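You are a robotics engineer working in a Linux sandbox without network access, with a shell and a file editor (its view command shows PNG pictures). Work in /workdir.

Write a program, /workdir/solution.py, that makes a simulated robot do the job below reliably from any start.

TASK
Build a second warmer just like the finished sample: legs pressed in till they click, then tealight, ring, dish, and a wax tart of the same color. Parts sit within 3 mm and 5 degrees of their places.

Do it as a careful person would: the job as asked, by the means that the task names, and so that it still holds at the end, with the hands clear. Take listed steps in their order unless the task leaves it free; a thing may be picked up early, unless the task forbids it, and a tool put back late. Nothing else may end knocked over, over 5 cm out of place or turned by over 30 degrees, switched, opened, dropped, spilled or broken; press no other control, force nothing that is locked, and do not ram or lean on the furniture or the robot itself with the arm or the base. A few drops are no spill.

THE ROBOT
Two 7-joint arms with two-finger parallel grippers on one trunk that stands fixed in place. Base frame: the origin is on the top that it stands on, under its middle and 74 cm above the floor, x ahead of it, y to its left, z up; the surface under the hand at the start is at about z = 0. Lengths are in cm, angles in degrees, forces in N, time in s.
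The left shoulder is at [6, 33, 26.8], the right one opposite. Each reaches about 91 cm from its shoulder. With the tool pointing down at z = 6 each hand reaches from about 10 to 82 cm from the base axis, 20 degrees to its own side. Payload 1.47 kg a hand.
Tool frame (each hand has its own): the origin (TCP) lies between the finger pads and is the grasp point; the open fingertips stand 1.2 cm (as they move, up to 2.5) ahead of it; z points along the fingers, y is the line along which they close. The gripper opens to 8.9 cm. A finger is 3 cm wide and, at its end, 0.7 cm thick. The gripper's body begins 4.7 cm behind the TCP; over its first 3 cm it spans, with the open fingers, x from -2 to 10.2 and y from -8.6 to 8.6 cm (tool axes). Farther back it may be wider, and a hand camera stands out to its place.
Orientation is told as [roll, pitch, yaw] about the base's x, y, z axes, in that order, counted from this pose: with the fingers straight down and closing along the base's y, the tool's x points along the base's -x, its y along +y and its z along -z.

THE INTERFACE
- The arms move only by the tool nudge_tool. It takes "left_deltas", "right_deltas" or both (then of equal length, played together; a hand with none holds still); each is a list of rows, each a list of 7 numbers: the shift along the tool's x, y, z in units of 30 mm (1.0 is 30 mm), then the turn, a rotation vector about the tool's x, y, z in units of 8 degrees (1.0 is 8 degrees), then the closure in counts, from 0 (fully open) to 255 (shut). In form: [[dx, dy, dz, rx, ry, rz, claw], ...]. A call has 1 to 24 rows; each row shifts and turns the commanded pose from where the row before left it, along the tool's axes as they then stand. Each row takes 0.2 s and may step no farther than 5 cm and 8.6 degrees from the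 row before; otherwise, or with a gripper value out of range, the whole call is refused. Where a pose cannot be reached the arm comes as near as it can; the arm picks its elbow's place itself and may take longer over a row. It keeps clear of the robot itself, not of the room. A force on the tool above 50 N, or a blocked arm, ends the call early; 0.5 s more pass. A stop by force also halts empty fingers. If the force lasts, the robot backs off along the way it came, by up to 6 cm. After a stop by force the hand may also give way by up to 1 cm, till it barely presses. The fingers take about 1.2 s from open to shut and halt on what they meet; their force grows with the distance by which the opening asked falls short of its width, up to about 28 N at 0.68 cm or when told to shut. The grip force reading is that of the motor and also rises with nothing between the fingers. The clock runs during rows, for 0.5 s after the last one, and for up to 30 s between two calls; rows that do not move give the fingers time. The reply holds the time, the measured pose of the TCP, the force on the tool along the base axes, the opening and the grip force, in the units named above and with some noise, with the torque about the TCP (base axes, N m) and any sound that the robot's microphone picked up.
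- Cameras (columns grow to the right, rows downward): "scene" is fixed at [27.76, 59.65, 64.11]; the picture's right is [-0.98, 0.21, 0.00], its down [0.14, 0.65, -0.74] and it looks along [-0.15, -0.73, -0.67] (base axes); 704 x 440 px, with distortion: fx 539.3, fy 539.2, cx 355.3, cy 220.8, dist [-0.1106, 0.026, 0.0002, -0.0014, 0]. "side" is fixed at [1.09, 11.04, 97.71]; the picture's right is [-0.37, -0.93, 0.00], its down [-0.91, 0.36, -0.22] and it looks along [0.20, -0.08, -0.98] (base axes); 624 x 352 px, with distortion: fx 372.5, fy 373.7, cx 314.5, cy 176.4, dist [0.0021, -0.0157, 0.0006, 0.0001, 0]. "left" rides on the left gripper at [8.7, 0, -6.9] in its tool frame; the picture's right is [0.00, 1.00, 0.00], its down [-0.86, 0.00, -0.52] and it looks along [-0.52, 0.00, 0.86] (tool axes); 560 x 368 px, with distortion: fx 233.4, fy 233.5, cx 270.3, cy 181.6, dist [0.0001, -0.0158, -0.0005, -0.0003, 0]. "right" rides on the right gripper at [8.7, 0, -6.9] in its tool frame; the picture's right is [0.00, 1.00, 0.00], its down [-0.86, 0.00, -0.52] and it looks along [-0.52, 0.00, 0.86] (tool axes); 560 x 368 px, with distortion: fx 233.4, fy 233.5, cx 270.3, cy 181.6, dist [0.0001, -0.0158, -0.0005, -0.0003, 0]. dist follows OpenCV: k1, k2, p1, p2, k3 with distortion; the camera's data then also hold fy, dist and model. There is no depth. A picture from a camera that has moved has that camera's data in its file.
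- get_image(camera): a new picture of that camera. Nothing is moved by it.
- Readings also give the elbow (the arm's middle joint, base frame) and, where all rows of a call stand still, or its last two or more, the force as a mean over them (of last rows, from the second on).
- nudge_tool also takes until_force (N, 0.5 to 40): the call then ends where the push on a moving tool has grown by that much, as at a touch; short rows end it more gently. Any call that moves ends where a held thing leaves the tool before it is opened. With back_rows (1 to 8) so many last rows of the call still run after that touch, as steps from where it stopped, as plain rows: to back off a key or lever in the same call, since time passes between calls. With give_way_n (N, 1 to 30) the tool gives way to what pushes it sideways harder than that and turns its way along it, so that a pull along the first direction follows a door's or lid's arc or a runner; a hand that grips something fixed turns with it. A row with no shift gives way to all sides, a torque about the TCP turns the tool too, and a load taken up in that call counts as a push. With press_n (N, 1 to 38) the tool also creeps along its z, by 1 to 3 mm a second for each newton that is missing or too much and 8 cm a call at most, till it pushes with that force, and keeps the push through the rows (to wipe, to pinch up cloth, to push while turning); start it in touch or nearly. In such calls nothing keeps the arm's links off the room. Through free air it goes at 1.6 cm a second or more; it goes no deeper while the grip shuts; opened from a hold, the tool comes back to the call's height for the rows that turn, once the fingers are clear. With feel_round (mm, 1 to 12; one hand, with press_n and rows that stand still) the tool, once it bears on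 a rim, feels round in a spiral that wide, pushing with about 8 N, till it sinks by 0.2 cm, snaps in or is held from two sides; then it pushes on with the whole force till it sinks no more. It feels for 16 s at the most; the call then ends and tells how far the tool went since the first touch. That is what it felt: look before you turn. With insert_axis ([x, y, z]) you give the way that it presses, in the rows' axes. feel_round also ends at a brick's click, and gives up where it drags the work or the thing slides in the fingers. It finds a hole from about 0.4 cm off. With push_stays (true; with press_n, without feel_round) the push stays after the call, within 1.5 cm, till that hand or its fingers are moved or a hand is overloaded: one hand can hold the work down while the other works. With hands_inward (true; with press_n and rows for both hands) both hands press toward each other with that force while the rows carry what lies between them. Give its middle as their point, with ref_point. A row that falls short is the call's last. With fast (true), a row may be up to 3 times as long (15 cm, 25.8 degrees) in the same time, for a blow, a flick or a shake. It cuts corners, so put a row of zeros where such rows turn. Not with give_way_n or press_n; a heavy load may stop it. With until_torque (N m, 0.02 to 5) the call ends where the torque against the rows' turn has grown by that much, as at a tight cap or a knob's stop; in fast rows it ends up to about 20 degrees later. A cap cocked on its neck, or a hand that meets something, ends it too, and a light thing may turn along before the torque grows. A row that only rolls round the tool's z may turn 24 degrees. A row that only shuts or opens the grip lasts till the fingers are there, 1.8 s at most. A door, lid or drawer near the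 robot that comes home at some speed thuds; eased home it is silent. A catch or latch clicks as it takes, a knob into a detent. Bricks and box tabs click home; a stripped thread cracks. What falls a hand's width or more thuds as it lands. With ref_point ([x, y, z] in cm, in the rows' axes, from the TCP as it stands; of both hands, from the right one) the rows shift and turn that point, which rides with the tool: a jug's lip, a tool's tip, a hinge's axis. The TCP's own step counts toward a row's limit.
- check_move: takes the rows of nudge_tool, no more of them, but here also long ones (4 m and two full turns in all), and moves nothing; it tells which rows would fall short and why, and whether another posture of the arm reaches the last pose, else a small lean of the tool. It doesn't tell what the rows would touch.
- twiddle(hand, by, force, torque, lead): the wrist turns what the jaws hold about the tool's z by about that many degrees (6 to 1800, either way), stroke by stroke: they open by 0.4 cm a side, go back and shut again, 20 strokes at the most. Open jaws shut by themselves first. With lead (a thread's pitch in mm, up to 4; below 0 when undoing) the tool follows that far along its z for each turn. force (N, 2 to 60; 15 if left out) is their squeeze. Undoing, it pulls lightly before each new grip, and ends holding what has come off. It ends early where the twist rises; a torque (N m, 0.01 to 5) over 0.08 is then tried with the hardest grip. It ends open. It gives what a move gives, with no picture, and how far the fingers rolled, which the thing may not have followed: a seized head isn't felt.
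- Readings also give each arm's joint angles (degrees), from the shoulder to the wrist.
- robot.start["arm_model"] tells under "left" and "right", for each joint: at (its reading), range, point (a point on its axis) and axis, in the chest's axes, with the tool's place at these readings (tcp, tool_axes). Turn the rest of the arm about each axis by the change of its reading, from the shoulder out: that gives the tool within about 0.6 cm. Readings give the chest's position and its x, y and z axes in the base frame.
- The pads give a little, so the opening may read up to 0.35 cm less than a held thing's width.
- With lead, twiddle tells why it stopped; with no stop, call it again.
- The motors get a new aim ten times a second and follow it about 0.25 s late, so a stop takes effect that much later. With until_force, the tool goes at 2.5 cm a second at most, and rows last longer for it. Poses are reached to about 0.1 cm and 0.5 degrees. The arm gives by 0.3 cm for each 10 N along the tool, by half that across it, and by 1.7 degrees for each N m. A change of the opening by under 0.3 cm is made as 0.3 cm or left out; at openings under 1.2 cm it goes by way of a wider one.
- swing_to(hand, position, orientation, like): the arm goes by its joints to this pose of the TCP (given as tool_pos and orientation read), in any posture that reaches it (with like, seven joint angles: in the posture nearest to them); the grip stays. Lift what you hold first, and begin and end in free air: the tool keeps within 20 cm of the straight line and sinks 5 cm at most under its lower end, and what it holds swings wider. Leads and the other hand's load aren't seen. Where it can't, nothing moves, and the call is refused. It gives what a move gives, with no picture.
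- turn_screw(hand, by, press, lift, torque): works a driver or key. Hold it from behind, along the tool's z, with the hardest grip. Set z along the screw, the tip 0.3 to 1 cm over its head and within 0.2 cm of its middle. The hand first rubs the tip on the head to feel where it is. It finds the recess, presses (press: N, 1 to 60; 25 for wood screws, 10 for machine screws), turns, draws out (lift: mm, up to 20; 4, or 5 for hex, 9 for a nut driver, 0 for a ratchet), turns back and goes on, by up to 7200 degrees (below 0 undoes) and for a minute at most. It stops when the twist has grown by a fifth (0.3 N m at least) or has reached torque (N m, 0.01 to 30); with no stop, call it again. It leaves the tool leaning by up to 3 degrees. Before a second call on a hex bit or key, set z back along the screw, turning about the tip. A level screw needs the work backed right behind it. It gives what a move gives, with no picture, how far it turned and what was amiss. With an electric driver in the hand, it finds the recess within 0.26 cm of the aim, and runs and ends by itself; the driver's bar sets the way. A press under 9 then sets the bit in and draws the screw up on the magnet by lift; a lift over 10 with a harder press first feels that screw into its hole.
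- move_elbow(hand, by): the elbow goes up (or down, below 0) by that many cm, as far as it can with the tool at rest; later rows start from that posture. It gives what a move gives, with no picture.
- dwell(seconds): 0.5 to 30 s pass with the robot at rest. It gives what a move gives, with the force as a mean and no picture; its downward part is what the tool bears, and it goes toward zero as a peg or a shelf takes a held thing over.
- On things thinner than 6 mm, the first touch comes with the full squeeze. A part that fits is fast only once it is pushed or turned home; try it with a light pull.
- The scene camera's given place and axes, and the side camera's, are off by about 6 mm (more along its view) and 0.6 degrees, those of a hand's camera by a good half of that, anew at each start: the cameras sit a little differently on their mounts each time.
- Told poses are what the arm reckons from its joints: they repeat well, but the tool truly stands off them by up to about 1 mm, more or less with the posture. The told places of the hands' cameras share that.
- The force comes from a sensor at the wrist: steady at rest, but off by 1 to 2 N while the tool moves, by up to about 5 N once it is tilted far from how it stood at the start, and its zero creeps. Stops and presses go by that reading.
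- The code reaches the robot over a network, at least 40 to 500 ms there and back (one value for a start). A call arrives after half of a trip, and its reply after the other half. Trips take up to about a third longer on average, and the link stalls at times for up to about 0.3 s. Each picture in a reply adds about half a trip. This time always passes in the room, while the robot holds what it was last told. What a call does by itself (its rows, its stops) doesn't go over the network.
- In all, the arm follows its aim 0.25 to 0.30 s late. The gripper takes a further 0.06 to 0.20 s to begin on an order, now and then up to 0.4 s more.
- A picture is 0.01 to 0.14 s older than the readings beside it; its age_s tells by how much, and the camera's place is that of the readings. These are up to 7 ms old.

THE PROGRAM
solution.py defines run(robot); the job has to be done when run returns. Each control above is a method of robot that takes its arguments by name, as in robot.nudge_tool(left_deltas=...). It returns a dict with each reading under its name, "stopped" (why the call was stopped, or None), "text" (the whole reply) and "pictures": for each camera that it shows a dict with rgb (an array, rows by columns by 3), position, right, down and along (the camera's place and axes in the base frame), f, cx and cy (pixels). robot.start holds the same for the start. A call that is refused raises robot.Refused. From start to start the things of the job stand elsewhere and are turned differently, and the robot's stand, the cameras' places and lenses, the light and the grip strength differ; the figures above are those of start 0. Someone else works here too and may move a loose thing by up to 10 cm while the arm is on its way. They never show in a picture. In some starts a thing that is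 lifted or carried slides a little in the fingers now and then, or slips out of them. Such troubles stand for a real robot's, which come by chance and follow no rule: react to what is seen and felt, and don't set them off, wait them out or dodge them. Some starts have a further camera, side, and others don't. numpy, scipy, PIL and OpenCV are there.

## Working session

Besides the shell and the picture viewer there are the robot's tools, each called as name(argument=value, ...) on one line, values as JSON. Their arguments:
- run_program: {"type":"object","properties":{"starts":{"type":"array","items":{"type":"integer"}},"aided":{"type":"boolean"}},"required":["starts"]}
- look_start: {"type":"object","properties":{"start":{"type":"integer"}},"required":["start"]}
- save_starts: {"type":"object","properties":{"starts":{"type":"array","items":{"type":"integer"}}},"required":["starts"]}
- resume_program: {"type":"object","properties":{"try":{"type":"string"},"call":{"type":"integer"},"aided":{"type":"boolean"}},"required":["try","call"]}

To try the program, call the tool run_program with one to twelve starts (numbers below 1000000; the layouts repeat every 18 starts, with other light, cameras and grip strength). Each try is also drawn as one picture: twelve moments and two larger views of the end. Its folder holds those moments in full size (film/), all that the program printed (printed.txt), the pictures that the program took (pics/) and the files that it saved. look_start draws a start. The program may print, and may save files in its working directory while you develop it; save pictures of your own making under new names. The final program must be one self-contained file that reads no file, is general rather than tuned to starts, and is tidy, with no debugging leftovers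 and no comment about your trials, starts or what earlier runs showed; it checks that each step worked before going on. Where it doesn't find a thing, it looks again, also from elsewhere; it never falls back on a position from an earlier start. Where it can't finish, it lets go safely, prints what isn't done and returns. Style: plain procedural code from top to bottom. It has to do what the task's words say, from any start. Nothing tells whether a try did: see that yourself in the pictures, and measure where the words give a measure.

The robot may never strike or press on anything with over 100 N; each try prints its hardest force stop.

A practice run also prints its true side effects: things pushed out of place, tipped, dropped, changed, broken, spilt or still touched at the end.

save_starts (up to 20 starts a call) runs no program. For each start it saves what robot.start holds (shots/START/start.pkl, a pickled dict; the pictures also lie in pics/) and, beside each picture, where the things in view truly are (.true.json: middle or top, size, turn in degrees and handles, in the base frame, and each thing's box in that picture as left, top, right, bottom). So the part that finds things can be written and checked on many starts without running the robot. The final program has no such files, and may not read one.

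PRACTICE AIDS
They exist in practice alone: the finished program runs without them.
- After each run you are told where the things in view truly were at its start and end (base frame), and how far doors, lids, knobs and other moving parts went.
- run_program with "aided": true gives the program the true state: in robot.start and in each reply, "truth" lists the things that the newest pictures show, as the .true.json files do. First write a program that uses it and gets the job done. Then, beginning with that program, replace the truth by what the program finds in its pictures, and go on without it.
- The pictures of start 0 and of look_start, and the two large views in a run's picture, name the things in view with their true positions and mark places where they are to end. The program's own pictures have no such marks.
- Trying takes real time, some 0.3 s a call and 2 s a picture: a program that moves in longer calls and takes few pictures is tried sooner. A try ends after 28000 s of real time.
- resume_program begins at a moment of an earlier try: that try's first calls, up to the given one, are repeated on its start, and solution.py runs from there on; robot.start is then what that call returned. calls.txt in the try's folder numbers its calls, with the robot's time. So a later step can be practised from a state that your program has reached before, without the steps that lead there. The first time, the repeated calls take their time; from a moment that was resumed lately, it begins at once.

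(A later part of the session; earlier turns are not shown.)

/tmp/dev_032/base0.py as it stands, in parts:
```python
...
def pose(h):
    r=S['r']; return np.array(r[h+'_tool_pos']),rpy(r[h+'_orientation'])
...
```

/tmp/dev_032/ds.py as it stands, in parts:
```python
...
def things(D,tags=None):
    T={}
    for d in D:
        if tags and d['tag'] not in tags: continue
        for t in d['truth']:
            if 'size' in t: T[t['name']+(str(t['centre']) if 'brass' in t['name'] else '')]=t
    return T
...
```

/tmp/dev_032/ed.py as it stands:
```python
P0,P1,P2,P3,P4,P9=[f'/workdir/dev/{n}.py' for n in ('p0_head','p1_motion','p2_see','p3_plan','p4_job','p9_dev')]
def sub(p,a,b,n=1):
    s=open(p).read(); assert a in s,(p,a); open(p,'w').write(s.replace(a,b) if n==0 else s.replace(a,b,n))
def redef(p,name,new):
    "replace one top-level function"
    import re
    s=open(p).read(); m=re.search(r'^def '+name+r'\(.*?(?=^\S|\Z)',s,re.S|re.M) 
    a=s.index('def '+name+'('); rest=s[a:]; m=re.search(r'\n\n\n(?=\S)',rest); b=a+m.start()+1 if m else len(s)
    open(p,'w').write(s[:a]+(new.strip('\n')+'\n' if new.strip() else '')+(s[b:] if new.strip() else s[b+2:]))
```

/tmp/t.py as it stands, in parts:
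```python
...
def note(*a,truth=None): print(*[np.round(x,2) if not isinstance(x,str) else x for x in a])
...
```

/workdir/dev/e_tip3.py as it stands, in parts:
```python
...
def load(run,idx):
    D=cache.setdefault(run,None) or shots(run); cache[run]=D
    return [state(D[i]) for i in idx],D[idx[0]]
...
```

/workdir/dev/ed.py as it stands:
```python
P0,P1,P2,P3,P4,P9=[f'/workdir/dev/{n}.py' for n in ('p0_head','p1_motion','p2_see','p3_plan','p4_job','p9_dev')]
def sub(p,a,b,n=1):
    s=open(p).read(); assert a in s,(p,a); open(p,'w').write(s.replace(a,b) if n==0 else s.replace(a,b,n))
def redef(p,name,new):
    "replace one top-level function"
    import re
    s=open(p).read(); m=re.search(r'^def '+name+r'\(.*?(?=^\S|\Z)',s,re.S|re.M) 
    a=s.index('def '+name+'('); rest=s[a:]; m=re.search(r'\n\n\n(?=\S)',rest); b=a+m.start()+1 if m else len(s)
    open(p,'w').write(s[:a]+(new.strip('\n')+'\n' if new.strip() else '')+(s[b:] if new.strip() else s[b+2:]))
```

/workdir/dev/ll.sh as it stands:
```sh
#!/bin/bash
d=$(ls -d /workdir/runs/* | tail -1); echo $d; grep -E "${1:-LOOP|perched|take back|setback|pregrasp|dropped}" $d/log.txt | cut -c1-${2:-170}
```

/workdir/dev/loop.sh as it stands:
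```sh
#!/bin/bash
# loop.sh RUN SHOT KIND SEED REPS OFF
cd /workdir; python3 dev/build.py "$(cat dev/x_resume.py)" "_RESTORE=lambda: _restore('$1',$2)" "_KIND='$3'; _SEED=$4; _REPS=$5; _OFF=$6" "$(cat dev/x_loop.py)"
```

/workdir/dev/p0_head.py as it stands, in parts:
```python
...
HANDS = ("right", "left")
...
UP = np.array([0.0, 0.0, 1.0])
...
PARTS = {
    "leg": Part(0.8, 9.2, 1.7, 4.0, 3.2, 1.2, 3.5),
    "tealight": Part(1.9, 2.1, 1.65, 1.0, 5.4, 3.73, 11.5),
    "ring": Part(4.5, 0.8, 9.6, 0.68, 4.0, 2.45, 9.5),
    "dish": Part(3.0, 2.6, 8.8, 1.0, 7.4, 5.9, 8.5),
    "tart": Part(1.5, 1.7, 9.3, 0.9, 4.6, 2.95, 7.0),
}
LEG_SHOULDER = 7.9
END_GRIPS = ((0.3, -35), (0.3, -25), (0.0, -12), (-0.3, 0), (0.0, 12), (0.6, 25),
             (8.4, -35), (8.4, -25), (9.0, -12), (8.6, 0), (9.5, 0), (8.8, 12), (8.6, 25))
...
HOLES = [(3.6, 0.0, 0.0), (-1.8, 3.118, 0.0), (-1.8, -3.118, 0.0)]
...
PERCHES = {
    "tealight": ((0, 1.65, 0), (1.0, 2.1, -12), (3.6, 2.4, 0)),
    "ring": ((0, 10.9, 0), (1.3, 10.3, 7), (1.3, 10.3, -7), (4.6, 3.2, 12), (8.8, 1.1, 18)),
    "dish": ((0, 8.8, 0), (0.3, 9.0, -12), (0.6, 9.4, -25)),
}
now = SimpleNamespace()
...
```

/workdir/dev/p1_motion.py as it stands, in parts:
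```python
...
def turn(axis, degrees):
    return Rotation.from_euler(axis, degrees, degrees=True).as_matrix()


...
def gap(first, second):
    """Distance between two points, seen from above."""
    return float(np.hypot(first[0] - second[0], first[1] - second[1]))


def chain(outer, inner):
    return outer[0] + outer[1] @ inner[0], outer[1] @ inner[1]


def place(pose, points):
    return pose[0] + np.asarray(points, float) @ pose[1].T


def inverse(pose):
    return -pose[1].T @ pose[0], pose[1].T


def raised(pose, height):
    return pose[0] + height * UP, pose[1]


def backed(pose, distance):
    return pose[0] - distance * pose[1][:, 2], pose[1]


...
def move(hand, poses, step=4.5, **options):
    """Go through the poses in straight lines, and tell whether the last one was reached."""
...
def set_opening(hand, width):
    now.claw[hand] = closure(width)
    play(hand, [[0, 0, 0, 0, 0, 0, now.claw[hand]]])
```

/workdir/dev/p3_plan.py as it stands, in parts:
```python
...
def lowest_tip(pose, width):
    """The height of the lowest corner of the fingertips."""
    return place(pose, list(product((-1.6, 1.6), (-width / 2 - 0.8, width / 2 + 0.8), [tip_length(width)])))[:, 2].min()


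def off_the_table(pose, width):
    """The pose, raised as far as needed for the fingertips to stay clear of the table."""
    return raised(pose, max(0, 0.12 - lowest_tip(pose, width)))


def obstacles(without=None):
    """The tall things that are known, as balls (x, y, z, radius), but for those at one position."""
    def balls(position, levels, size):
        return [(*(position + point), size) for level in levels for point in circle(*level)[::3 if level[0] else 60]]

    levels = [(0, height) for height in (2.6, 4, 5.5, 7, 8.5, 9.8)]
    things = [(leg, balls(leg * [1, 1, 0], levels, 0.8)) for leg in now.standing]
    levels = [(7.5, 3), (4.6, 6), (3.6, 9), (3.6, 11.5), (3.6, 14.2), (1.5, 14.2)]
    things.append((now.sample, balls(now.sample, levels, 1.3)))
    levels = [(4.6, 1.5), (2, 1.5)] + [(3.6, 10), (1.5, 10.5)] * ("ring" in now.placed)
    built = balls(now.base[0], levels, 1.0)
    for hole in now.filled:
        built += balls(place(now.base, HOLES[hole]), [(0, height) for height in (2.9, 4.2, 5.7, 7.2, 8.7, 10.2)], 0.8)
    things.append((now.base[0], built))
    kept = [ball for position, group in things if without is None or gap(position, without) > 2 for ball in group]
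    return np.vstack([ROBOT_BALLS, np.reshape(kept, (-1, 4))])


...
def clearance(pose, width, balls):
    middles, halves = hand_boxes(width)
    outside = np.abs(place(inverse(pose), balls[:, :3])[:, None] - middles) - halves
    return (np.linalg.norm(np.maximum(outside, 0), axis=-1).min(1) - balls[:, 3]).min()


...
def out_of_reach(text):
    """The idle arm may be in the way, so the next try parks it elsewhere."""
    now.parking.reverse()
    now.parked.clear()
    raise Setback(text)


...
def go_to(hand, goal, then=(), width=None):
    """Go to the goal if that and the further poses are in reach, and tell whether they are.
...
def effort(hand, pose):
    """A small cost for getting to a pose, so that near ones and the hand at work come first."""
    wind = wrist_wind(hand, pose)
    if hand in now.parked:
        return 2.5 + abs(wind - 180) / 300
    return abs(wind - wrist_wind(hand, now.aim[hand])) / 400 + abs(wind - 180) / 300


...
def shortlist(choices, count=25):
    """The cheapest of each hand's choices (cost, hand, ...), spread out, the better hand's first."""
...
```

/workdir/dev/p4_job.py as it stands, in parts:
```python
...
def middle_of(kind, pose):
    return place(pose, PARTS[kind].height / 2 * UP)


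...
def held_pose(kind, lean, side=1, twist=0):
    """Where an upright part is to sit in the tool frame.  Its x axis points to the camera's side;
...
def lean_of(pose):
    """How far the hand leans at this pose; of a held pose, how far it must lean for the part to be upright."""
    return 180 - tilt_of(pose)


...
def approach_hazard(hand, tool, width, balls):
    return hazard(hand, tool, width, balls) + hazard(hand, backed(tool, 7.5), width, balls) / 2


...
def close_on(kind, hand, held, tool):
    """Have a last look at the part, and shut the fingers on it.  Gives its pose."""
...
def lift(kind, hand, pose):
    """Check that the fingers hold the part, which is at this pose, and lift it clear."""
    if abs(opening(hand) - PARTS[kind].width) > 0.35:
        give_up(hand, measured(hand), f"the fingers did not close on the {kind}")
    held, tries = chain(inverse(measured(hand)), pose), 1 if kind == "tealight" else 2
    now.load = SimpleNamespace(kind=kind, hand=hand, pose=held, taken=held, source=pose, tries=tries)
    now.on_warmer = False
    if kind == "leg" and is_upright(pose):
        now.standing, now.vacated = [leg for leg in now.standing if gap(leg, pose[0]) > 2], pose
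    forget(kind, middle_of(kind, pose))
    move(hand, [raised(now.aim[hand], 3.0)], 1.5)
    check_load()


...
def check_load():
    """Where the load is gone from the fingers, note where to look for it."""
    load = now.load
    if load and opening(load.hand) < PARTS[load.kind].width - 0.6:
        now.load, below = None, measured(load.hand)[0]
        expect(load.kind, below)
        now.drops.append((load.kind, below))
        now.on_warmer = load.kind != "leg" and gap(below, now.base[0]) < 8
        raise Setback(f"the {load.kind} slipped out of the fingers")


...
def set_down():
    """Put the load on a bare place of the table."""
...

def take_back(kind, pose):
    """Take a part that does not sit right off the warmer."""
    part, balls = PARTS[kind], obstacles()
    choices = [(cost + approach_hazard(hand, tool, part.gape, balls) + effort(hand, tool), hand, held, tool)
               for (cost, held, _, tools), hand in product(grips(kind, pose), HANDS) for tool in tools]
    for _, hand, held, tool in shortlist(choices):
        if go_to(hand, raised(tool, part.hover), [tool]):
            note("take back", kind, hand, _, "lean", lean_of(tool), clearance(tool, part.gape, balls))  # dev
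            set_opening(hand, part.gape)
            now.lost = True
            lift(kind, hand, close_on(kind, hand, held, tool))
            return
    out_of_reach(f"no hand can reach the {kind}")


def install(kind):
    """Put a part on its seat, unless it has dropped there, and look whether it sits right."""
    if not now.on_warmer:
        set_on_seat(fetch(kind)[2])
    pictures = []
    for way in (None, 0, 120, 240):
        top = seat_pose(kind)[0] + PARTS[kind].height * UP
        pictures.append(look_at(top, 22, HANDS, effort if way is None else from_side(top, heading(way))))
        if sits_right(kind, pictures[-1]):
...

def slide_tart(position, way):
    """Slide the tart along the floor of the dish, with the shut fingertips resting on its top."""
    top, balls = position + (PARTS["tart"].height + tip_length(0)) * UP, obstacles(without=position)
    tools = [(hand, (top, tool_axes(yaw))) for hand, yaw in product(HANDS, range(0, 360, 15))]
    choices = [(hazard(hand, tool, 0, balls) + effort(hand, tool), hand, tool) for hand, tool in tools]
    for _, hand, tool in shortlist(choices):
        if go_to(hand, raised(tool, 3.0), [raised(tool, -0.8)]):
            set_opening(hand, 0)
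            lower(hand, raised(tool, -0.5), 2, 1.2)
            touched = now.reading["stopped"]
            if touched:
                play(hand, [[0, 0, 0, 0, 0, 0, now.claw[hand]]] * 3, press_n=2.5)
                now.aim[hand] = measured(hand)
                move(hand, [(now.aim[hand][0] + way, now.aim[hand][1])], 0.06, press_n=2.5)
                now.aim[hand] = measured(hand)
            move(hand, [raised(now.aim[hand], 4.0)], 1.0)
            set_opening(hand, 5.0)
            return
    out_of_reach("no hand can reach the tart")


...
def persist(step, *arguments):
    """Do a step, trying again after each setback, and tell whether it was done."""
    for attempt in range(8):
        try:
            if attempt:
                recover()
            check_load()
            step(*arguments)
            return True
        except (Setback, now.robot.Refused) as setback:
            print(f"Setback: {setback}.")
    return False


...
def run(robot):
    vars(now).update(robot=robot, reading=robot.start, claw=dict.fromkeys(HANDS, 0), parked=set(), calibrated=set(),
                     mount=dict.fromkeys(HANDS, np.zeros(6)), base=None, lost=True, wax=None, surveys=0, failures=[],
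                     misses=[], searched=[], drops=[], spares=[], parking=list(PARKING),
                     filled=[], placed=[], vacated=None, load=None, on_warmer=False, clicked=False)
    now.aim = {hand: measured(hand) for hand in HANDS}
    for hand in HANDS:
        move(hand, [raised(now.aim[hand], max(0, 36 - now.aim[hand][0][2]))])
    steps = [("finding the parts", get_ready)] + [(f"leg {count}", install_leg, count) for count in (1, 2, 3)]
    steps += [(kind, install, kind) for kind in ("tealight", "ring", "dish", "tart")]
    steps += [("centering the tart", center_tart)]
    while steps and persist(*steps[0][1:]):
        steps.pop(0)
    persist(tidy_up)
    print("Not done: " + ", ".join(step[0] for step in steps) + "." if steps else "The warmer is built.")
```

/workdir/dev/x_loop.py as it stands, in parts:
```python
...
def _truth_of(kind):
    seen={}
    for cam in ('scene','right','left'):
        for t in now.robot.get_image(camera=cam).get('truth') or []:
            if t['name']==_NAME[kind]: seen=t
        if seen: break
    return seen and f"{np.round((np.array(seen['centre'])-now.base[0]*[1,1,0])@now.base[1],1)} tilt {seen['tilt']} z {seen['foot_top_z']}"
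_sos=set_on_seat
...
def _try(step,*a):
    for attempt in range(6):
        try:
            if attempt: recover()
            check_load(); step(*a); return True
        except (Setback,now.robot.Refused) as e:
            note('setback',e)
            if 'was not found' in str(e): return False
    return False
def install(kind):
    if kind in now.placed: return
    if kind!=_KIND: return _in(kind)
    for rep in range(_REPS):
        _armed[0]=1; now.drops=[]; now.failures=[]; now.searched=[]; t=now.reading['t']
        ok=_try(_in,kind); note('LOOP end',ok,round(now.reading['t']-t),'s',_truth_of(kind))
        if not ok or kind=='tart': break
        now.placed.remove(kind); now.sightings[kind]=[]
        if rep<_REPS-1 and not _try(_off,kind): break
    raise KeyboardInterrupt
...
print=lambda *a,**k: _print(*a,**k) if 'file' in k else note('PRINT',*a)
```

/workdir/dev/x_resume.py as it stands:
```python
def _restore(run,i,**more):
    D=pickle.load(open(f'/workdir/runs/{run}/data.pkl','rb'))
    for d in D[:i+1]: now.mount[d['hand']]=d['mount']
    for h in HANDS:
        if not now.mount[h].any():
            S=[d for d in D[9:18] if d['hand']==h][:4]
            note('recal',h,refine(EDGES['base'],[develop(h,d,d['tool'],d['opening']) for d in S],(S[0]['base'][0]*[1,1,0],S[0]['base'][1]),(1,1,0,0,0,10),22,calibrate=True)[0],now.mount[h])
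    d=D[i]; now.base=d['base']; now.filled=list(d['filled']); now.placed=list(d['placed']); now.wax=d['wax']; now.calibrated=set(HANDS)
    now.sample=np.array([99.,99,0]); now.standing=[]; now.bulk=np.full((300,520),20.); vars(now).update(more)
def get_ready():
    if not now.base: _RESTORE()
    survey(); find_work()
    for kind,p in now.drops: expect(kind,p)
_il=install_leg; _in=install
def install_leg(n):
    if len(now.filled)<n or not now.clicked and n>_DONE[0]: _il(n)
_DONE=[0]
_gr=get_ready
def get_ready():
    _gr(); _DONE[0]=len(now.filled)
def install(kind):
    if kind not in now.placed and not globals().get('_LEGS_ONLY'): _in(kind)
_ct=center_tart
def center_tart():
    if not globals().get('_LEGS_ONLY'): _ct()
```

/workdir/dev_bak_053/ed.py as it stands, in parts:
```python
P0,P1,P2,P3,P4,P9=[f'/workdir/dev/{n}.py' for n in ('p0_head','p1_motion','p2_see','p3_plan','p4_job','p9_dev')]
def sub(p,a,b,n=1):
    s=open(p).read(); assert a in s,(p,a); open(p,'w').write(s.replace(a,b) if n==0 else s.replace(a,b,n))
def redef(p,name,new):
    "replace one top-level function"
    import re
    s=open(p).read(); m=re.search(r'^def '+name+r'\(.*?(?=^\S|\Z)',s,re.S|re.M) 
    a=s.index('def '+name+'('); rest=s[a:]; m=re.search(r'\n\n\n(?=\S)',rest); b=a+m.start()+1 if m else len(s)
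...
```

View /tmp/m1.png

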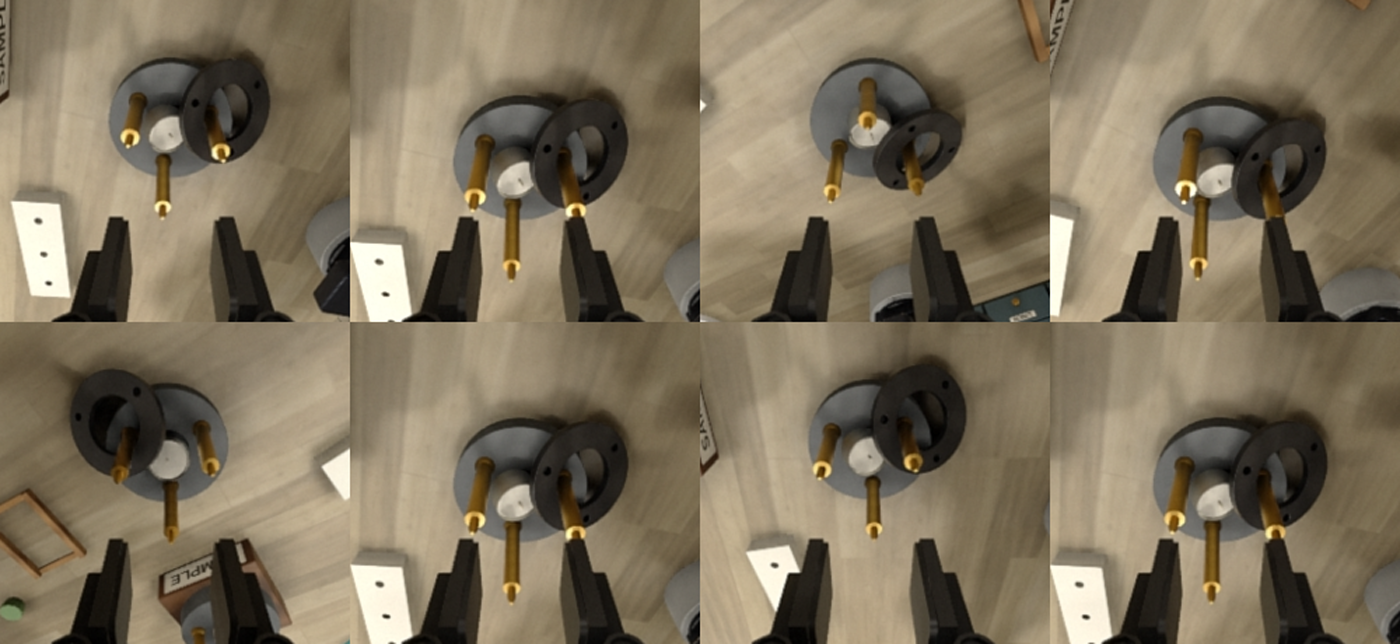

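```bash
cd /workdir; cat > solution.py <<'EOF'
import numpy as np, os
def run(robot):
    g=np.random.default_rng(int.from_bytes(os.urandom(4),'little'))
    down=g.uniform(0,8); off=g.normal(size=2)*0.2; rot=g.normal(size=3)*[3,3,4]; w=g.choice([178,174,168])
    n=int(down/2)+1
    robot.nudge_tool(right_deltas=[[off[0]/3/n,off[1]/3/n,down/3/n,*(rot/8/n),255] for _ in range(n)])
    robot.nudge_tool(right_deltas=[[0]*6+[int(w)]]*3+[[0]*6+[255]]*8); robot.dwell(seconds=2.5)
    T={t['name']:t for c in ('scene','right') for t in robot.get_image(camera=c)['truth']}
    b=np.array(T['warmer base']['centre'])*[1,1,0]; r=T.get('warmer ring'); t=T.get('tall tealight')
    print('DROP h %.1f w %d'%(9.5-down,w),rot.round(),r and ('r %.1f z %.1f tilt %d'%(np.hypot(*(r['centre']-b)[:2]),r['centre'][2],r['tilt'])),'tealight',t and (t['centre'][2],t['tilt']),'base',b)
EOF
```

```text
(no output)
```

resume_program(try="055_start191", call=238, aided=true)

```text
start 191: the program ran to its end; ended at 345 s after 5 calls; force stops 0; side effects: none; picture: runs/061_start191/film.png
truly, at the start (base frame, cm): warmer base middle [24.2, -8.1, 1.2], turned 5.0 degrees; tall tealight middle [24.8, 5.4, 1.1], turned -36.0 degrees; warmer ring middle [38.1, -26.7, 0.4], turned 52.0 degrees; warmer dish middle [23.6, -46.9, 1.3], turned 127.0 degrees; pink wax tart middle [52.5, 12.6, 0.9], turned -79.0 degrees; brass leg middle [33.1, 16.3, 5.9], turned -79.0 degrees; brass leg middle [34.0, 11.4, 5.9], turned -79.0 degrees; brass leg middle [35.0, 6.5, 5.9], turned -79.0 degrees; leg block middle [34.0, 11.4, 1.0], turned -79.0 degrees; sample warmer middle [45.0, -12.0, 7.7], turned -90.0 degrees; green wax tart middle [34.0, -37.0, 0.9], turned -90.0 degrees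; ring rest middle [26.5, -27.0, 0.5], turned -90.0 degrees; leaflet middle [55.6, -50.0, 13.3], turned 90.0 degrees; teal party t-shirt middle [76.4, 23.0, 0.2], its own corners (two of the hem, then the upper outer ends) [[99.5, 39.7, 0.2], [99.5, 6.4, 0.2], [64.9, -2.2, 0.3], [64.9, 48.2, 0.3]], the middle of its top edge [56.1, 23.0, 0.2], 100% lying open; carousel turntable middle [73.0, -22.0, 10.3], turned 90.0 degrees
truly, at the end (base frame, cm): warmer base middle [24.2, -8.1, 1.2], turned 5.0 degrees; tall tealight middle [24.2, -8.1, 2.7], turned -16.0 degrees; warmer ring middle [14.3, -2.2, 0.4], turned 88.0 degrees; warmer dish middle [23.6, -46.9, 1.3], turned 127.0 degrees; pink wax tart middle [52.5, 12.6, 0.9], turned -79.0 degrees; brass leg middle [23.9, -4.5, 6.3], turned -44.0 degrees; brass leg middle [21.2, -10.2, 6.3], turned -133.0 degrees; brass leg middle [27.5, -9.6, 6.3], turned -104.0 degrees; ring rest middle [26.5, -27.0, 0.5], turned -90.0 degrees; leg block middle [34.0, 11.4, 1.0], turned -79.0 degrees; sample warmer middle [45.0, -12.0, 7.7], turned -90.0 degrees; green wax tart middle [34.0, -37.0, 0.9], turned -90.0 degrees
DROP h 4.7 w 178 [ 4. -3. -4.] r 11.5 z 0.4 tilt 180 tealight (2.7, 0) base [24.2 -8.1  0. ]
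```

resume_program(try="055_start191", call=238, aided=true)

```text
start 191: the program ran to its end; ended at 345 s after 5 calls; force stops 0; side effects: none; picture: runs/062_start191/film.png
truly, at the start (base frame, cm): warmer base middle [24.2, -8.1, 1.2], turned 5.0 degrees; tall tealight middle [24.8, 5.4, 1.1], turned -36.0 degrees; warmer ring middle [38.1, -26.7, 0.4], turned 52.0 degrees; warmer dish middle [23.6, -46.9, 1.3], turned 127.0 degrees; pink wax tart middle [52.5, 12.6, 0.9], turned -79.0 degrees; brass leg middle [33.1, 16.3, 5.9], turned -79.0 degrees; brass leg middle [34.0, 11.4, 5.9], turned -79.0 degrees; brass leg middle [35.0, 6.5, 5.9], turned -79.0 degrees; leg block middle [34.0, 11.4, 1.0], turned -79.0 degrees; sample warmer middle [45.0, -12.0, 7.7], turned -90.0 degrees; green wax tart middle [34.0, -37.0, 0.9], turned -90.0 degrees; ring rest middle [26.5, -27.0, 0.5], turned -90.0 degrees; leaflet middle [55.6, -50.0, 13.3], turned 90.0 degrees; teal party t-shirt middle [76.4, 23.0, 0.2], its own corners (two of the hem, then the upper outer ends) [[99.5, 39.7, 0.2], [99.5, 6.4, 0.2], [64.9, -2.2, 0.3], [64.9, 48.2, 0.3]], the middle of its top edge [56.1, 23.0, 0.2], 100% lying open; carousel turntable middle [73.0, -22.0, 10.3], turned 90.0 degrees
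truly, at the end (base frame, cm): warmer base middle [24.2, -8.1, 1.2], turned 5.0 degrees; tall tealight middle [24.2, -8.2, 2.7], turned -18.0 degrees; warmer ring middle [22.8, -3.3, 2.7], turned 23.0 degrees; warmer dish middle [23.6, -46.9, 1.3], turned 127.0 degrees; pink wax tart middle [52.5, 12.6, 0.9], turned -79.0 degrees; brass leg middle [23.8, -4.5, 6.3], turned -44.0 degrees; brass leg middle [21.2, -10.2, 6.3], turned -133.0 degrees; brass leg middle [27.5, -9.6, 6.3], turned -104.0 degrees; ring rest middle [26.5, -27.0, 0.5], turned -90.0 degrees; sample warmer middle [45.0, -12.0, 7.7], turned -90.0 degrees; leg block middle [34.0, 11.4, 1.0], turned -79.0 degrees; green wax tart middle [34.0, -37.0, 0.9], turned -90.0 degrees
DROP h 6.7 w 174 [5. 1. 4.] r 5.0 z 2.7 tilt 24 tealight (2.7, 0) base [24.2 -8.1  0. ]
```

resume_program(try="055_start191", call=238, aided=true)

```text
start 191: the program ran to its end; ended at 345 s after 5 calls; force stops 0; side effects: none; picture: runs/063_start191/film.png
truly, at the start (base frame, cm): warmer base middle [24.2, -8.1, 1.2], turned 5.0 degrees; tall tealight middle [24.8, 5.4, 1.1], turned -36.0 degrees; warmer ring middle [38.1, -26.7, 0.4], turned 52.0 degrees; warmer dish middle [23.6, -46.9, 1.3], turned 127.0 degrees; pink wax tart middle [52.5, 12.6, 0.9], turned -79.0 degrees; brass leg middle [33.1, 16.3, 5.9], turned -79.0 degrees; brass leg middle [34.0, 11.4, 5.9], turned -79.0 degrees; brass leg middle [35.0, 6.5, 5.9], turned -79.0 degrees; leg block middle [34.0, 11.4, 1.0], turned -79.0 degrees; sample warmer middle [45.0, -12.0, 7.7], turned -90.0 degrees; green wax tart middle [34.0, -37.0, 0.9], turned -90.0 degrees; ring rest middle [26.5, -27.0, 0.5], turned -90.0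 degrees; leaflet middle [55.6, -50.0, 13.3], turned 90.0 degrees; teal party t-shirt middle [76.4, 23.0, 0.2], its own corners (two of the hem, then the upper outer ends) [[99.5, 39.7, 0.2], [99.5, 6.4, 0.2], [64.9, -2.2, 0.3], [64.9, 48.2, 0.3]], the middle of its top edge [56.1, 23.0, 0.2], 100% lying open; carousel turntable middle [73.0, -22.0, 10.3], turned 90.0 degrees
truly, at the end (base frame, cm): warmer base middle [24.2, -8.1, 1.2], turned 5.0 degrees; tall tealight middle [24.2, -8.1, 2.7], turned -16.0 degrees; warmer ring middle [23.8, -8.1, 10.9], turned -1.0 degrees; warmer dish middle [23.6, -46.9, 1.3], turned 127.0 degrees; pink wax tart middle [52.5, 12.6, 0.9], turned -79.0 degrees; brass leg middle [23.9, -4.5, 6.3], turned -44.0 degrees; brass leg middle [21.2, -10.2, 6.3], turned -133.0 degrees; brass leg middle [27.5, -9.6, 6.3], turned -104.0 degrees; ring rest middle [26.5, -27.0, 0.5], turned -90.0 degrees; sample warmer middle [45.0, -12.0, 7.7], turned -90.0 degrees; leg block middle [34.0, 11.4, 1.0], turned -79.0 degrees; green wax tart middle [34.0, -37.0, 0.9], turned -90.0 degrees
DROP h 7.3 w 168 [-0.  1.  2.] r 0.4 z 10.9 tilt 12 tealight (2.7, 0) base [24.2 -8.1  0. ]
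```

resume_program(try="055_start191", call=238, aided=true)

```text
start 191: the program ran to its end; ended at 345 s after 5 calls; force stops 0; side effects: none; picture: runs/064_start191/film.png
truly, at the start (base frame, cm): warmer base middle [24.2, -8.1, 1.2], turned 5.0 degrees; tall tealight middle [24.8, 5.4, 1.1], turned -36.0 degrees; warmer ring middle [38.1, -26.7, 0.4], turned 52.0 degrees; warmer dish middle [23.6, -46.9, 1.3], turned 127.0 degrees; pink wax tart middle [52.5, 12.6, 0.9], turned -79.0 degrees; brass leg middle [33.1, 16.3, 5.9], turned -79.0 degrees; brass leg middle [34.0, 11.4, 5.9], turned -79.0 degrees; brass leg middle [35.0, 6.5, 5.9], turned -79.0 degrees; leg block middle [34.0, 11.4, 1.0], turned -79.0 degrees; sample warmer middle [45.0, -12.0, 7.7], turned -90.0 degrees; green wax tart middle [34.0, -37.0, 0.9], turned -90.0 degrees; ring rest middle [26.5, -27.0, 0.5], turned -90.0 degrees; leaflet middle [55.6, -50.0, 13.3], turned 90.0 degrees; teal party t-shirt middle [76.4, 23.0, 0.2], its own corners (two of the hem, then the upper outer ends) [[99.5, 39.7, 0.2], [99.5, 6.4, 0.2], [64.9, -2.2, 0.3], [64.9, 48.2, 0.3]], the middle of its top edge [56.1, 23.0, 0.2], 100% lying open; carousel turntable middle [73.0, -22.0, 10.3], turned 90.0 degrees
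truly, at the end (base frame, cm): warmer base middle [24.2, -8.1, 1.2], turned 5.0 degrees; tall tealight middle [24.2, -8.1, 2.7], turned -16.0 degrees; warmer ring middle [24.2, -8.7, 11.3], turned 1.0 degrees; warmer dish middle [23.6, -46.9, 1.3], turned 127.0 degrees; pink wax tart middle [52.5, 12.6, 0.9], turned -79.0 degrees; brass leg middle [23.9, -4.5, 6.3], turned -44.0 degrees; brass leg middle [21.2, -10.2, 6.3], turned -133.0 degrees; brass leg middle [27.5, -9.6, 6.3], turned -104.0 degrees; ring rest middle [26.5, -27.0, 0.5], turned -90.0 degrees; sample warmer middle [45.0, -12.0, 7.7], turned -90.0 degrees; leg block middle [34.0, 11.4, 1.0], turned -79.0 degrees; green wax tart middle [34.0, -37.0, 0.9], turned -90.0 degrees
DROP h 3.6 w 178 [-6. -1.  4.] r 0.6 z 11.3 tilt 0 tealight (2.7, 0) base [24.2 -8.1  0. ]
```

resume_program(try="055_start191", call=238, aided=true)

```text
start 191: the program ran to its end; ended at 345 s after 5 calls; force stops 0; side effects: none; picture: runs/065_start191/film.png
truly, at the start (base frame, cm): warmer base middle [24.2, -8.1, 1.2], turned 5.0 degrees; tall tealight middle [24.8, 5.4, 1.1], turned -36.0 degrees; warmer ring middle [38.1, -26.7, 0.4], turned 52.0 degrees; warmer dish middle [23.6, -46.9, 1.3], turned 127.0 degrees; pink wax tart middle [52.5, 12.6, 0.9], turned -79.0 degrees; brass leg middle [33.1, 16.3, 5.9], turned -79.0 degrees; brass leg middle [34.0, 11.4, 5.9], turned -79.0 degrees; brass leg middle [35.0, 6.5, 5.9], turned -79.0 degrees; leg block middle [34.0, 11.4, 1.0], turned -79.0 degrees; sample warmer middle [45.0, -12.0, 7.7], turned -90.0 degrees; green wax tart middle [34.0, -37.0, 0.9], turned -90.0 degrees; ring rest middle [26.5, -27.0, 0.5], turned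 -90.0 degrees; leaflet middle [55.6, -50.0, 13.3], turned 90.0 degrees; teal party t-shirt middle [76.4, 23.0, 0.2], its own corners (two of the hem, then the upper outer ends) [[99.5, 39.7, 0.2], [99.5, 6.4, 0.2], [64.9, -2.2, 0.3], [64.9, 48.2, 0.3]], the middle of its top edge [56.1, 23.0, 0.2], 100% lying open; carousel turntable middle [73.0, -22.0, 10.3], turned 90.0 degrees
truly, at the end (base frame, cm): warmer base middle [24.2, -8.1, 1.2], turned 6.0 degrees; tall tealight middle [24.2, -8.1, 2.7], turned -16.0 degrees; warmer ring middle [24.2, -8.1, 10.0], turned 6.0 degrees; warmer dish middle [23.6, -46.9, 1.3], turned 127.0 degrees; pink wax tart middle [52.5, 12.6, 0.9], turned -79.0 degrees; brass leg middle [23.8, -4.5, 6.3], turned -43.0 degrees; brass leg middle [21.3, -10.2, 6.3], turned -133.0 degrees; brass leg middle [27.5, -9.6, 6.3], turned -104.0 degrees; ring rest middle [26.5, -27.0, 0.5], turned -90.0 degrees; sample warmer middle [45.0, -12.0, 7.7], turned -90.0 degrees; leg block middle [34.0, 11.4, 1.0], turned -79.0 degrees; green wax tart middle [34.0, -37.0, 0.9], turned -90.0 degrees
DROP h 7.9 w 168 [-3. -2. -2.] r 0.0 z 10.0 tilt 0 tealight (2.7, 0) base [24.2 -8.1  0. ]
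```

resume_program(try="055_start191", call=238, aided=true)

```text
start 191: the program ran to its end; ended at 345 s after 5 calls; force stops 0; side effects: none; picture: runs/066_start191/film.png
truly, at the start (base frame, cm): warmer base middle [24.2, -8.1, 1.2], turned 5.0 degrees; tall tealight middle [24.8, 5.4, 1.1], turned -36.0 degrees; warmer ring middle [38.1, -26.7, 0.4], turned 52.0 degrees; warmer dish middle [23.6, -46.9, 1.3], turned 127.0 degrees; pink wax tart middle [52.5, 12.6, 0.9], turned -79.0 degrees; brass leg middle [33.1, 16.3, 5.9], turned -79.0 degrees; brass leg middle [34.0, 11.4, 5.9], turned -79.0 degrees; brass leg middle [35.0, 6.5, 5.9], turned -79.0 degrees; leg block middle [34.0, 11.4, 1.0], turned -79.0 degrees; sample warmer middle [45.0, -12.0, 7.7], turned -90.0 degrees; green wax tart middle [34.0, -37.0, 0.9], turned -90.0 degrees; ring rest middle [26.5, -27.0, 0.5], turned -90.0 degrees; leaflet middle [55.6, -50.0, 13.3], turned 90.0 degrees; teal party t-shirt middle [76.4, 23.0, 0.2], its own corners (two of the hem, then the upper outer ends) [[99.5, 39.7, 0.2], [99.5, 6.4, 0.2], [64.9, -2.2, 0.3], [64.9, 48.2, 0.3]], the middle of its top edge [56.1, 23.0, 0.2], 100% lying open; carousel turntable middle [73.0, -22.0, 10.3], turned 90.0 degrees
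truly, at the end (base frame, cm): warmer base middle [24.2, -8.1, 1.2], turned 5.0 degrees; tall tealight middle [24.2, -8.1, 2.7], turned -16.0 degrees; warmer ring middle [24.3, -8.0, 11.3], turned -19.0 degrees; warmer dish middle [23.6, -46.9, 1.3], turned 127.0 degrees; pink wax tart middle [52.5, 12.6, 0.9], turned -79.0 degrees; brass leg middle [23.9, -4.5, 6.3], turned -44.0 degrees; brass leg middle [21.3, -10.2, 6.3], turned -134.0 degrees; brass leg middle [27.5, -9.6, 6.3], turned -104.0 degrees; ring rest middle [26.5, -27.0, 0.5], turned -90.0 degrees; sample warmer middle [45.0, -12.0, 7.7], turned -90.0 degrees; leg block middle [34.0, 11.4, 1.0], turned -79.0 degrees; green wax tart middle [34.0, -37.0, 0.9], turned -90.0 degrees
DROP h 5.1 w 174 [-8.  0.  2.] r 0.1 z 11.3 tilt 0 tealight (2.7, 0) base [24.2 -8.1  0. ]
```

```bash
cd /workdir; python3 - <<'EOF'
import sys; sys.path.insert(0,'dev')
from ed import *
sub(P0,'''    "tealight": ((0, 1.65, 0), (1.0, 2.1, -12), (3.6, 2.4, 0)),
    "ring": ((0, 10.9, 0), (1.3, 10.3, 7), (1.3, 10.3, -7), (4.6, 3.2, 12), (8.8, 1.1, 18)),
''','''    "tealight": ((0, 1.65, 0), (0.1, 2.3, 22), (1.0, 2.1, -12), (3.6, 2.4, 0)),
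    "ring": ((0, 10.9, 0), (0.8, 10.4, 10), (0.8, 10.4, -10), (4.8, 2.4, 25), (8.8, 1.1, 18)),
''')
sub(P0,'''LEG_SHOULDER = 7.9
''','''STACK = ("tealight", "ring", "dish", "tart")
LEG_SHOULDER = 7.9
''')
sub(P3,'''    built = balls(now.base[0], levels, 1.0)
    for hole in now.filled:
        built += balls(place(now.base, HOLES[hole]), [(0, height) for height in (2.9, 4.2, 5.7, 7.2, 8.7, 10.2)], 0.8)
    things.append((now.base[0], built))
''','''    things.append((now.base[0], balls(now.base[0], levels, 1.0) + leg_balls()))
''')
sub(P3,'''def obstacles(without=None):''','''def leg_balls():
    return [(*place(now.base, HOLES[hole] + height * UP), 0.8)
            for hole in now.filled for height in (2.9, 4.2, 5.7, 7.2, 8.7, 10.2)]


def obstacles(without=None):''')
redef(P4,'take_back','''
def take_back(kind, pose):
    """Take a part that does not sit right off the warmer, with the fingers as clear of the legs as may be."""
    part, balls, legs, choices = PARTS[kind], obstacles(without=now.base[0]), np.array(leg_balls()), []
    gape = 3.2 if kind == "ring" else part.gape
    stances = [(0, pose)] + [(1, (middle_of(kind, pose) - part.height / 2 * UP, now.base[1]))] * (kind != "ring")
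    for (cost, stance), side, angle in product(stances, (1, -1) if kind == "ring" else (1,), range(0, 360, 15)):
        tool = chain(chain(stance, (0 * UP, turn("z", angle))), inverse(held_pose(kind, 0, side)))
        room = min(clearance(backed(tool, distance), gape, legs) for distance in (0, 2, 4))
        sunk = off_the_table(tool, gape)[0][2] - tool[0][2]
        for hand in HANDS if room > -0.6 and sunk < 0.35 else ():
            risk = approach_hazard(hand, raised(tool, sunk), gape, balls) + 6 * max(0, 0.8 - room) + 6 * sunk
            choices.append((cost + risk + effort(hand, tool), hand, tool))
    for _, hand, tool in shortlist(choices):
        if go_to(hand, backed(tool, part.hover), [tool, raised(tool, part.hover)], gape):
            note("take back", kind, hand, _, "lean", lean_of(tool), clearance(tool, gape, legs), lowest_tip(tool, gape))  # dev
            set_opening(hand, gape)
            now.lost = True
            lift(kind, hand, close_on(kind, hand, chain(inverse(tool), pose), tool))
            move(hand, [raised(now.aim[hand], max(1.0, 11.0 - pose[0][2]))], 0.6, until_force=5)
            return
    out_of_reach(f"no hand can reach the {kind}")
''')
sub(P4,'''            now.on_warmer = False
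            return
        if now.lost:
''','''            now.on_warmer = now.shaken = False
            return
        if now.lost:
''')
sub(P4,'''def slide_tart(''','''def stack_up_to(kind):
    """Go on until this part sits right.  After a drop onto the warmer, the part below is looked at again."""
    if now.shaken and now.placed and not now.on_warmer:
        if now.load:
            set_down()
        now.placed.pop()
        now.on_warmer, now.shaken = True, False
    while kind not in now.placed:
        install(STACK[len(now.placed)])


def slide_tart(''')
sub(P4,"        now.on_warmer = load.kind != \"leg\" and gap(below, now.base[0]) < 8\n","        now.on_warmer = load.kind != \"leg\" and gap(below, now.base[0]) < 8\n        now.shaken = now.shaken or now.on_warmer\n")
sub(P4,'[(kind, install, kind) for kind in ("tealight", "ring", "dish", "tart")]','[(kind, stack_up_to, kind) for kind in STACK]')
sub(P4,"on_warmer=False, clicked=False)","on_warmer=False, shaken=False, clicked=False)")
X='/workdir/dev/x_resume.py'
sub(X,"_il=install_leg; _in=install","_il=install_leg; _in=stack_up_to")
sub(X,"def install(kind):","def stack_up_to(kind):")
X='/workdir/dev/x_loop.py'
sub(X,"def install(kind):","def stack_up_to(kind):")
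sub(X,"range(6)","range(8)")
sub(X,"return seen and","return seen and kind[:4]+")
sub(X,"round(now.reading['t']-t),'s',_truth_of(kind))","round(now.reading['t']-t),'s',_truth_of(kind),_truth_of(STACK[max(STACK.index(kind)-1,0)]))")
sub(X,"        _armed[0]=1; now.drops=[]","        _armed[0]=1; now.drops=[]")
sub(X,"    if kind!=_KIND: return _in(kind)\n","    if kind!=_KIND: return _in(kind)\n    if globals().get('_FIRST'):\n        now.on_warmer=now.shaken=True; now.drops=[(kind,now.base[0])]; t=now.reading['t']; ok=_try(_in,kind); note('LOOP end',ok,round(now.reading['t']-t),'s',_truth_of(kind),_truth_of(STACK[max(STACK.index(kind)-1,0)]))\n        if not ok or not _REPS: raise KeyboardInterrupt\n        now.placed.remove(kind); _try(_off,kind)\n")
sub('/workdir/dev/loop.sh','_OFF=$6"','_OFF=$6; _FIRST=${7:-0}"')
EOF
grep -n "dwell" runs/060_start191/calls.txt | head -3; dev/loop.sh 055_start191 30 ring 3 4 0.3 1
```

```text
294:294 417.8 s dwell
2101 lines
```

resume_program(try="060_start191", call=294, aided=true)

```text
start 191: the program ran to its end; ended at 1302 s after 659 calls; force stops 0; side effects: none; picture: runs/067_start191/film.png
truly, at the start (base frame, cm): warmer base middle [24.2, -8.1, 1.2], turned 5.0 degrees; tall tealight middle [24.8, 5.4, 1.1], turned -36.0 degrees; warmer ring middle [38.1, -26.7, 0.4], turned 52.0 degrees; warmer dish middle [23.6, -46.9, 1.3], turned 127.0 degrees; pink wax tart middle [52.5, 12.6, 0.9], turned -79.0 degrees; brass leg middle [33.1, 16.3, 5.9], turned -79.0 degrees; brass leg middle [34.0, 11.4, 5.9], turned -79.0 degrees; brass leg middle [35.0, 6.5, 5.9], turned -79.0 degrees; leg block middle [34.0, 11.4, 1.0], turned -79.0 degrees; sample warmer middle [45.0, -12.0, 7.7],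 turned -90.0 degrees; green wax tart middle [34.0, -37.0, 0.9], turned -90.0 degrees; ring rest middle [26.5, -27.0, 0.5], turned -90.0 degrees; leaflet middle [55.6, -50.0, 13.3], turned 90.0 degrees; teal party t-shirt middle [76.4, 23.0, 0.2], its own corners (two of the hem, then the upper outer ends) [[99.5, 39.7, 0.2], [99.5, 6.4, 0.2], [64.9, -2.2, 0.3], [64.9, 48.2, 0.3]], the middle of its top edge [56.1, 23.0, 0.2], 100% lying open; carousel turntable middle [73.0, -22.0, 10.3], turned 90.0 degrees
truly, at the end (base frame, cm): warmer base middle [24.1, -7.8, 1.2], turned 6.0 degrees; tall tealight middle [24.1, -7.8, 2.7], turned -20.0 degrees; warmer ring middle [24.2, -7.8, 10.0], turned -174.0 degrees; warmer dish middle [23.6, -46.9, 1.3], turned 127.0 degrees; pink wax tart middle [52.5, 12.6, 0.9], turned -79.0 degrees; brass leg middle [23.8, -4.2, 6.3], turned -43.0 degrees; brass leg middle [21.2, -9.9, 6.3], turned -133.0 degrees; brass leg middle [27.4, -9.3, 6.3], turned -104.0 degrees; sample warmer middle [45.0, -12.0, 7.7], turned -90.0 degrees; leg block middle [34.0, 11.4, 1.0], turned -79.0 degrees; ring rest middle [26.5, -27.0, 0.5], turned -90.0 degrees; green wax tart middle [34.0, -37.0, 0.9], turned -90.0 degrees
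```

```bash
cd /workdir; dev/ll.sh "LOOP|perched|take back|setback|dropped|set down" 150
```

```text
/workdir/runs/067_start191
537 #16 perched ring 0.67 [-0.53 -4.17 2.65] 25.20 [21.96 -11.56 2.68]  | err [0.16 0.34 0.08] tilt 25 yaw 115
543 #16 take back ring left 2.48 lean 25.20 0.43 2.12 
544 #17 setback the ring is no longer where it was 
583 #24 perched ring 0.65 [-0.58 -4.18 2.64] 25.16 [21.97 -11.57 2.70]  | err [0.17 0.33 0.10] tilt 25 yaw 115
592 #24 take back ring left 6.28 lean 25.16 0.39 2.14 
600 #25 setback the fingers did not get round the ring 
641 #32 perched ring 0.67 [-0.59 -4.24 2.62] 25.02 [21.92 -11.59 2.68]  | err [0.12 0.31 0.08] tilt 25 yaw 115
648 #32 take back ring left 7.22 lean 25.02 -0.40 2.59 
663 #33 setback the ring did not sit right 
681 #34 set down ring left 0.30 [22.00 8.00 0.00] 
734 #39 LOOP end True 235 s ring[ 0.  -0.1 10. ] tilt 0 z [9.6, 10.4] teal[ 0.1 -0.2  2.7] tilt 0 z [1.6, 3.7] 
761 #41 LOOP drop h 3.62 off [0.13 -0.17] rot [-2.19 -1.04 -12.20] -> ring[ 0.8 -0.  11.3] tilt 0 z [10.9, 11.7] 
761 #41 setback the ring slipped out of the fingers 
800 #47 perched ring 0.83 [0.80 0.18 10.93] 0.15 [24.97 -8.12 10.96]  | err [0.07 0.18 0.06] tilt 0 yaw 85
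805 #47 take back ring left 0.13 lean 0.15 0.87 11.11 
817 #48 setback the ring did not sit right 
828 #49 set down ring left 7.09 [34.00 28.00 0.00] 
828 #49 setback the ring slipped out of the fingers 
881 #54 LOOP end True 131 s ring[ 0.1 -0.2 10. ] tilt 0 z [9.6, 10.4] teal[-0.  -0.2  2.7] tilt 0 z [1.6, 3.7] 
907 #56 LOOP drop h 7.46 off [1.00 0.07] rot [-2.82 -2.25 -6.68] -> {} 
907 #56 setback the ring slipped out of the fingers 
936 #60 perched ring 0.15 [-3.83 0.07 1.57] 23.74 [20.82 -6.16 1.55] 
936 #60 setback the ring did not sit right 
989 #65 LOOP end True 93 s ring[ 0.  -0.2 10. ] tilt 180 z [9.6, 10.4] teal[ 0.1 -0.3  2.7] tilt 0 z [1.6, 3.7] 
1014 #67 LOOP drop h 9.50 off [-0.12 0.14] rot [-1.91 7.66 -2.00] -> ring[ 0.4  0.2 10.9] tilt 169 z [9.4, 12.5] 
1014 #67 setback the ring slipped out of the fingers 
1045 #72 perched ring 0.83 [0.41 0.22 10.61] 11.43 [24.65 -7.72 10.65]  | err [0.05 0.08 0.15] tilt 169 yaw 41
1049 #72 take back ring left 0.11 lean 11.43 1.03 10.34 
1062 #73 setback the ring did not sit right 
1081 #74 set down ring left 0.70 [46.00 4.00 0.00] 
1135 #79 LOOP end True 131 s ring[ 0.1 -0.2 10. ] tilt 180 z [9.6, 10.4] teal[ 0.1 -0.2  2.7] tilt 0 z [1.6, 3.7] 
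1160 #81 LOOP drop h 9.30 off [0.16 -0.15] rot [-1.46 4.32 19.35] -> ring[-2.6  4.3  2.7] tilt 155 z [-0.4, 5.8] 
1160 #81 setback the ring slipped out of the fingers 
1193 #86 perched ring 0.74 [-2.31 4.31 2.42] 25.41 [23.78 -2.73 2.42]  | err [0.08 -0.03 0.12] tilt 155 yaw 2
1216 #86 take back ring right 5.69 lean 25.41 0.30 0.51 
1231 #87 setback the ring did not sit right 
1247 #88 set down ring left 0.16 [22.00 16.00 0.00] 
1301 #93 LOOP end True 151 s ring[-0.  0. 10.] tilt 180 z [9.6, 10.4] teal[-0.1 -0.   2.7] tilt 0 z [1.6, 3.7] 
```

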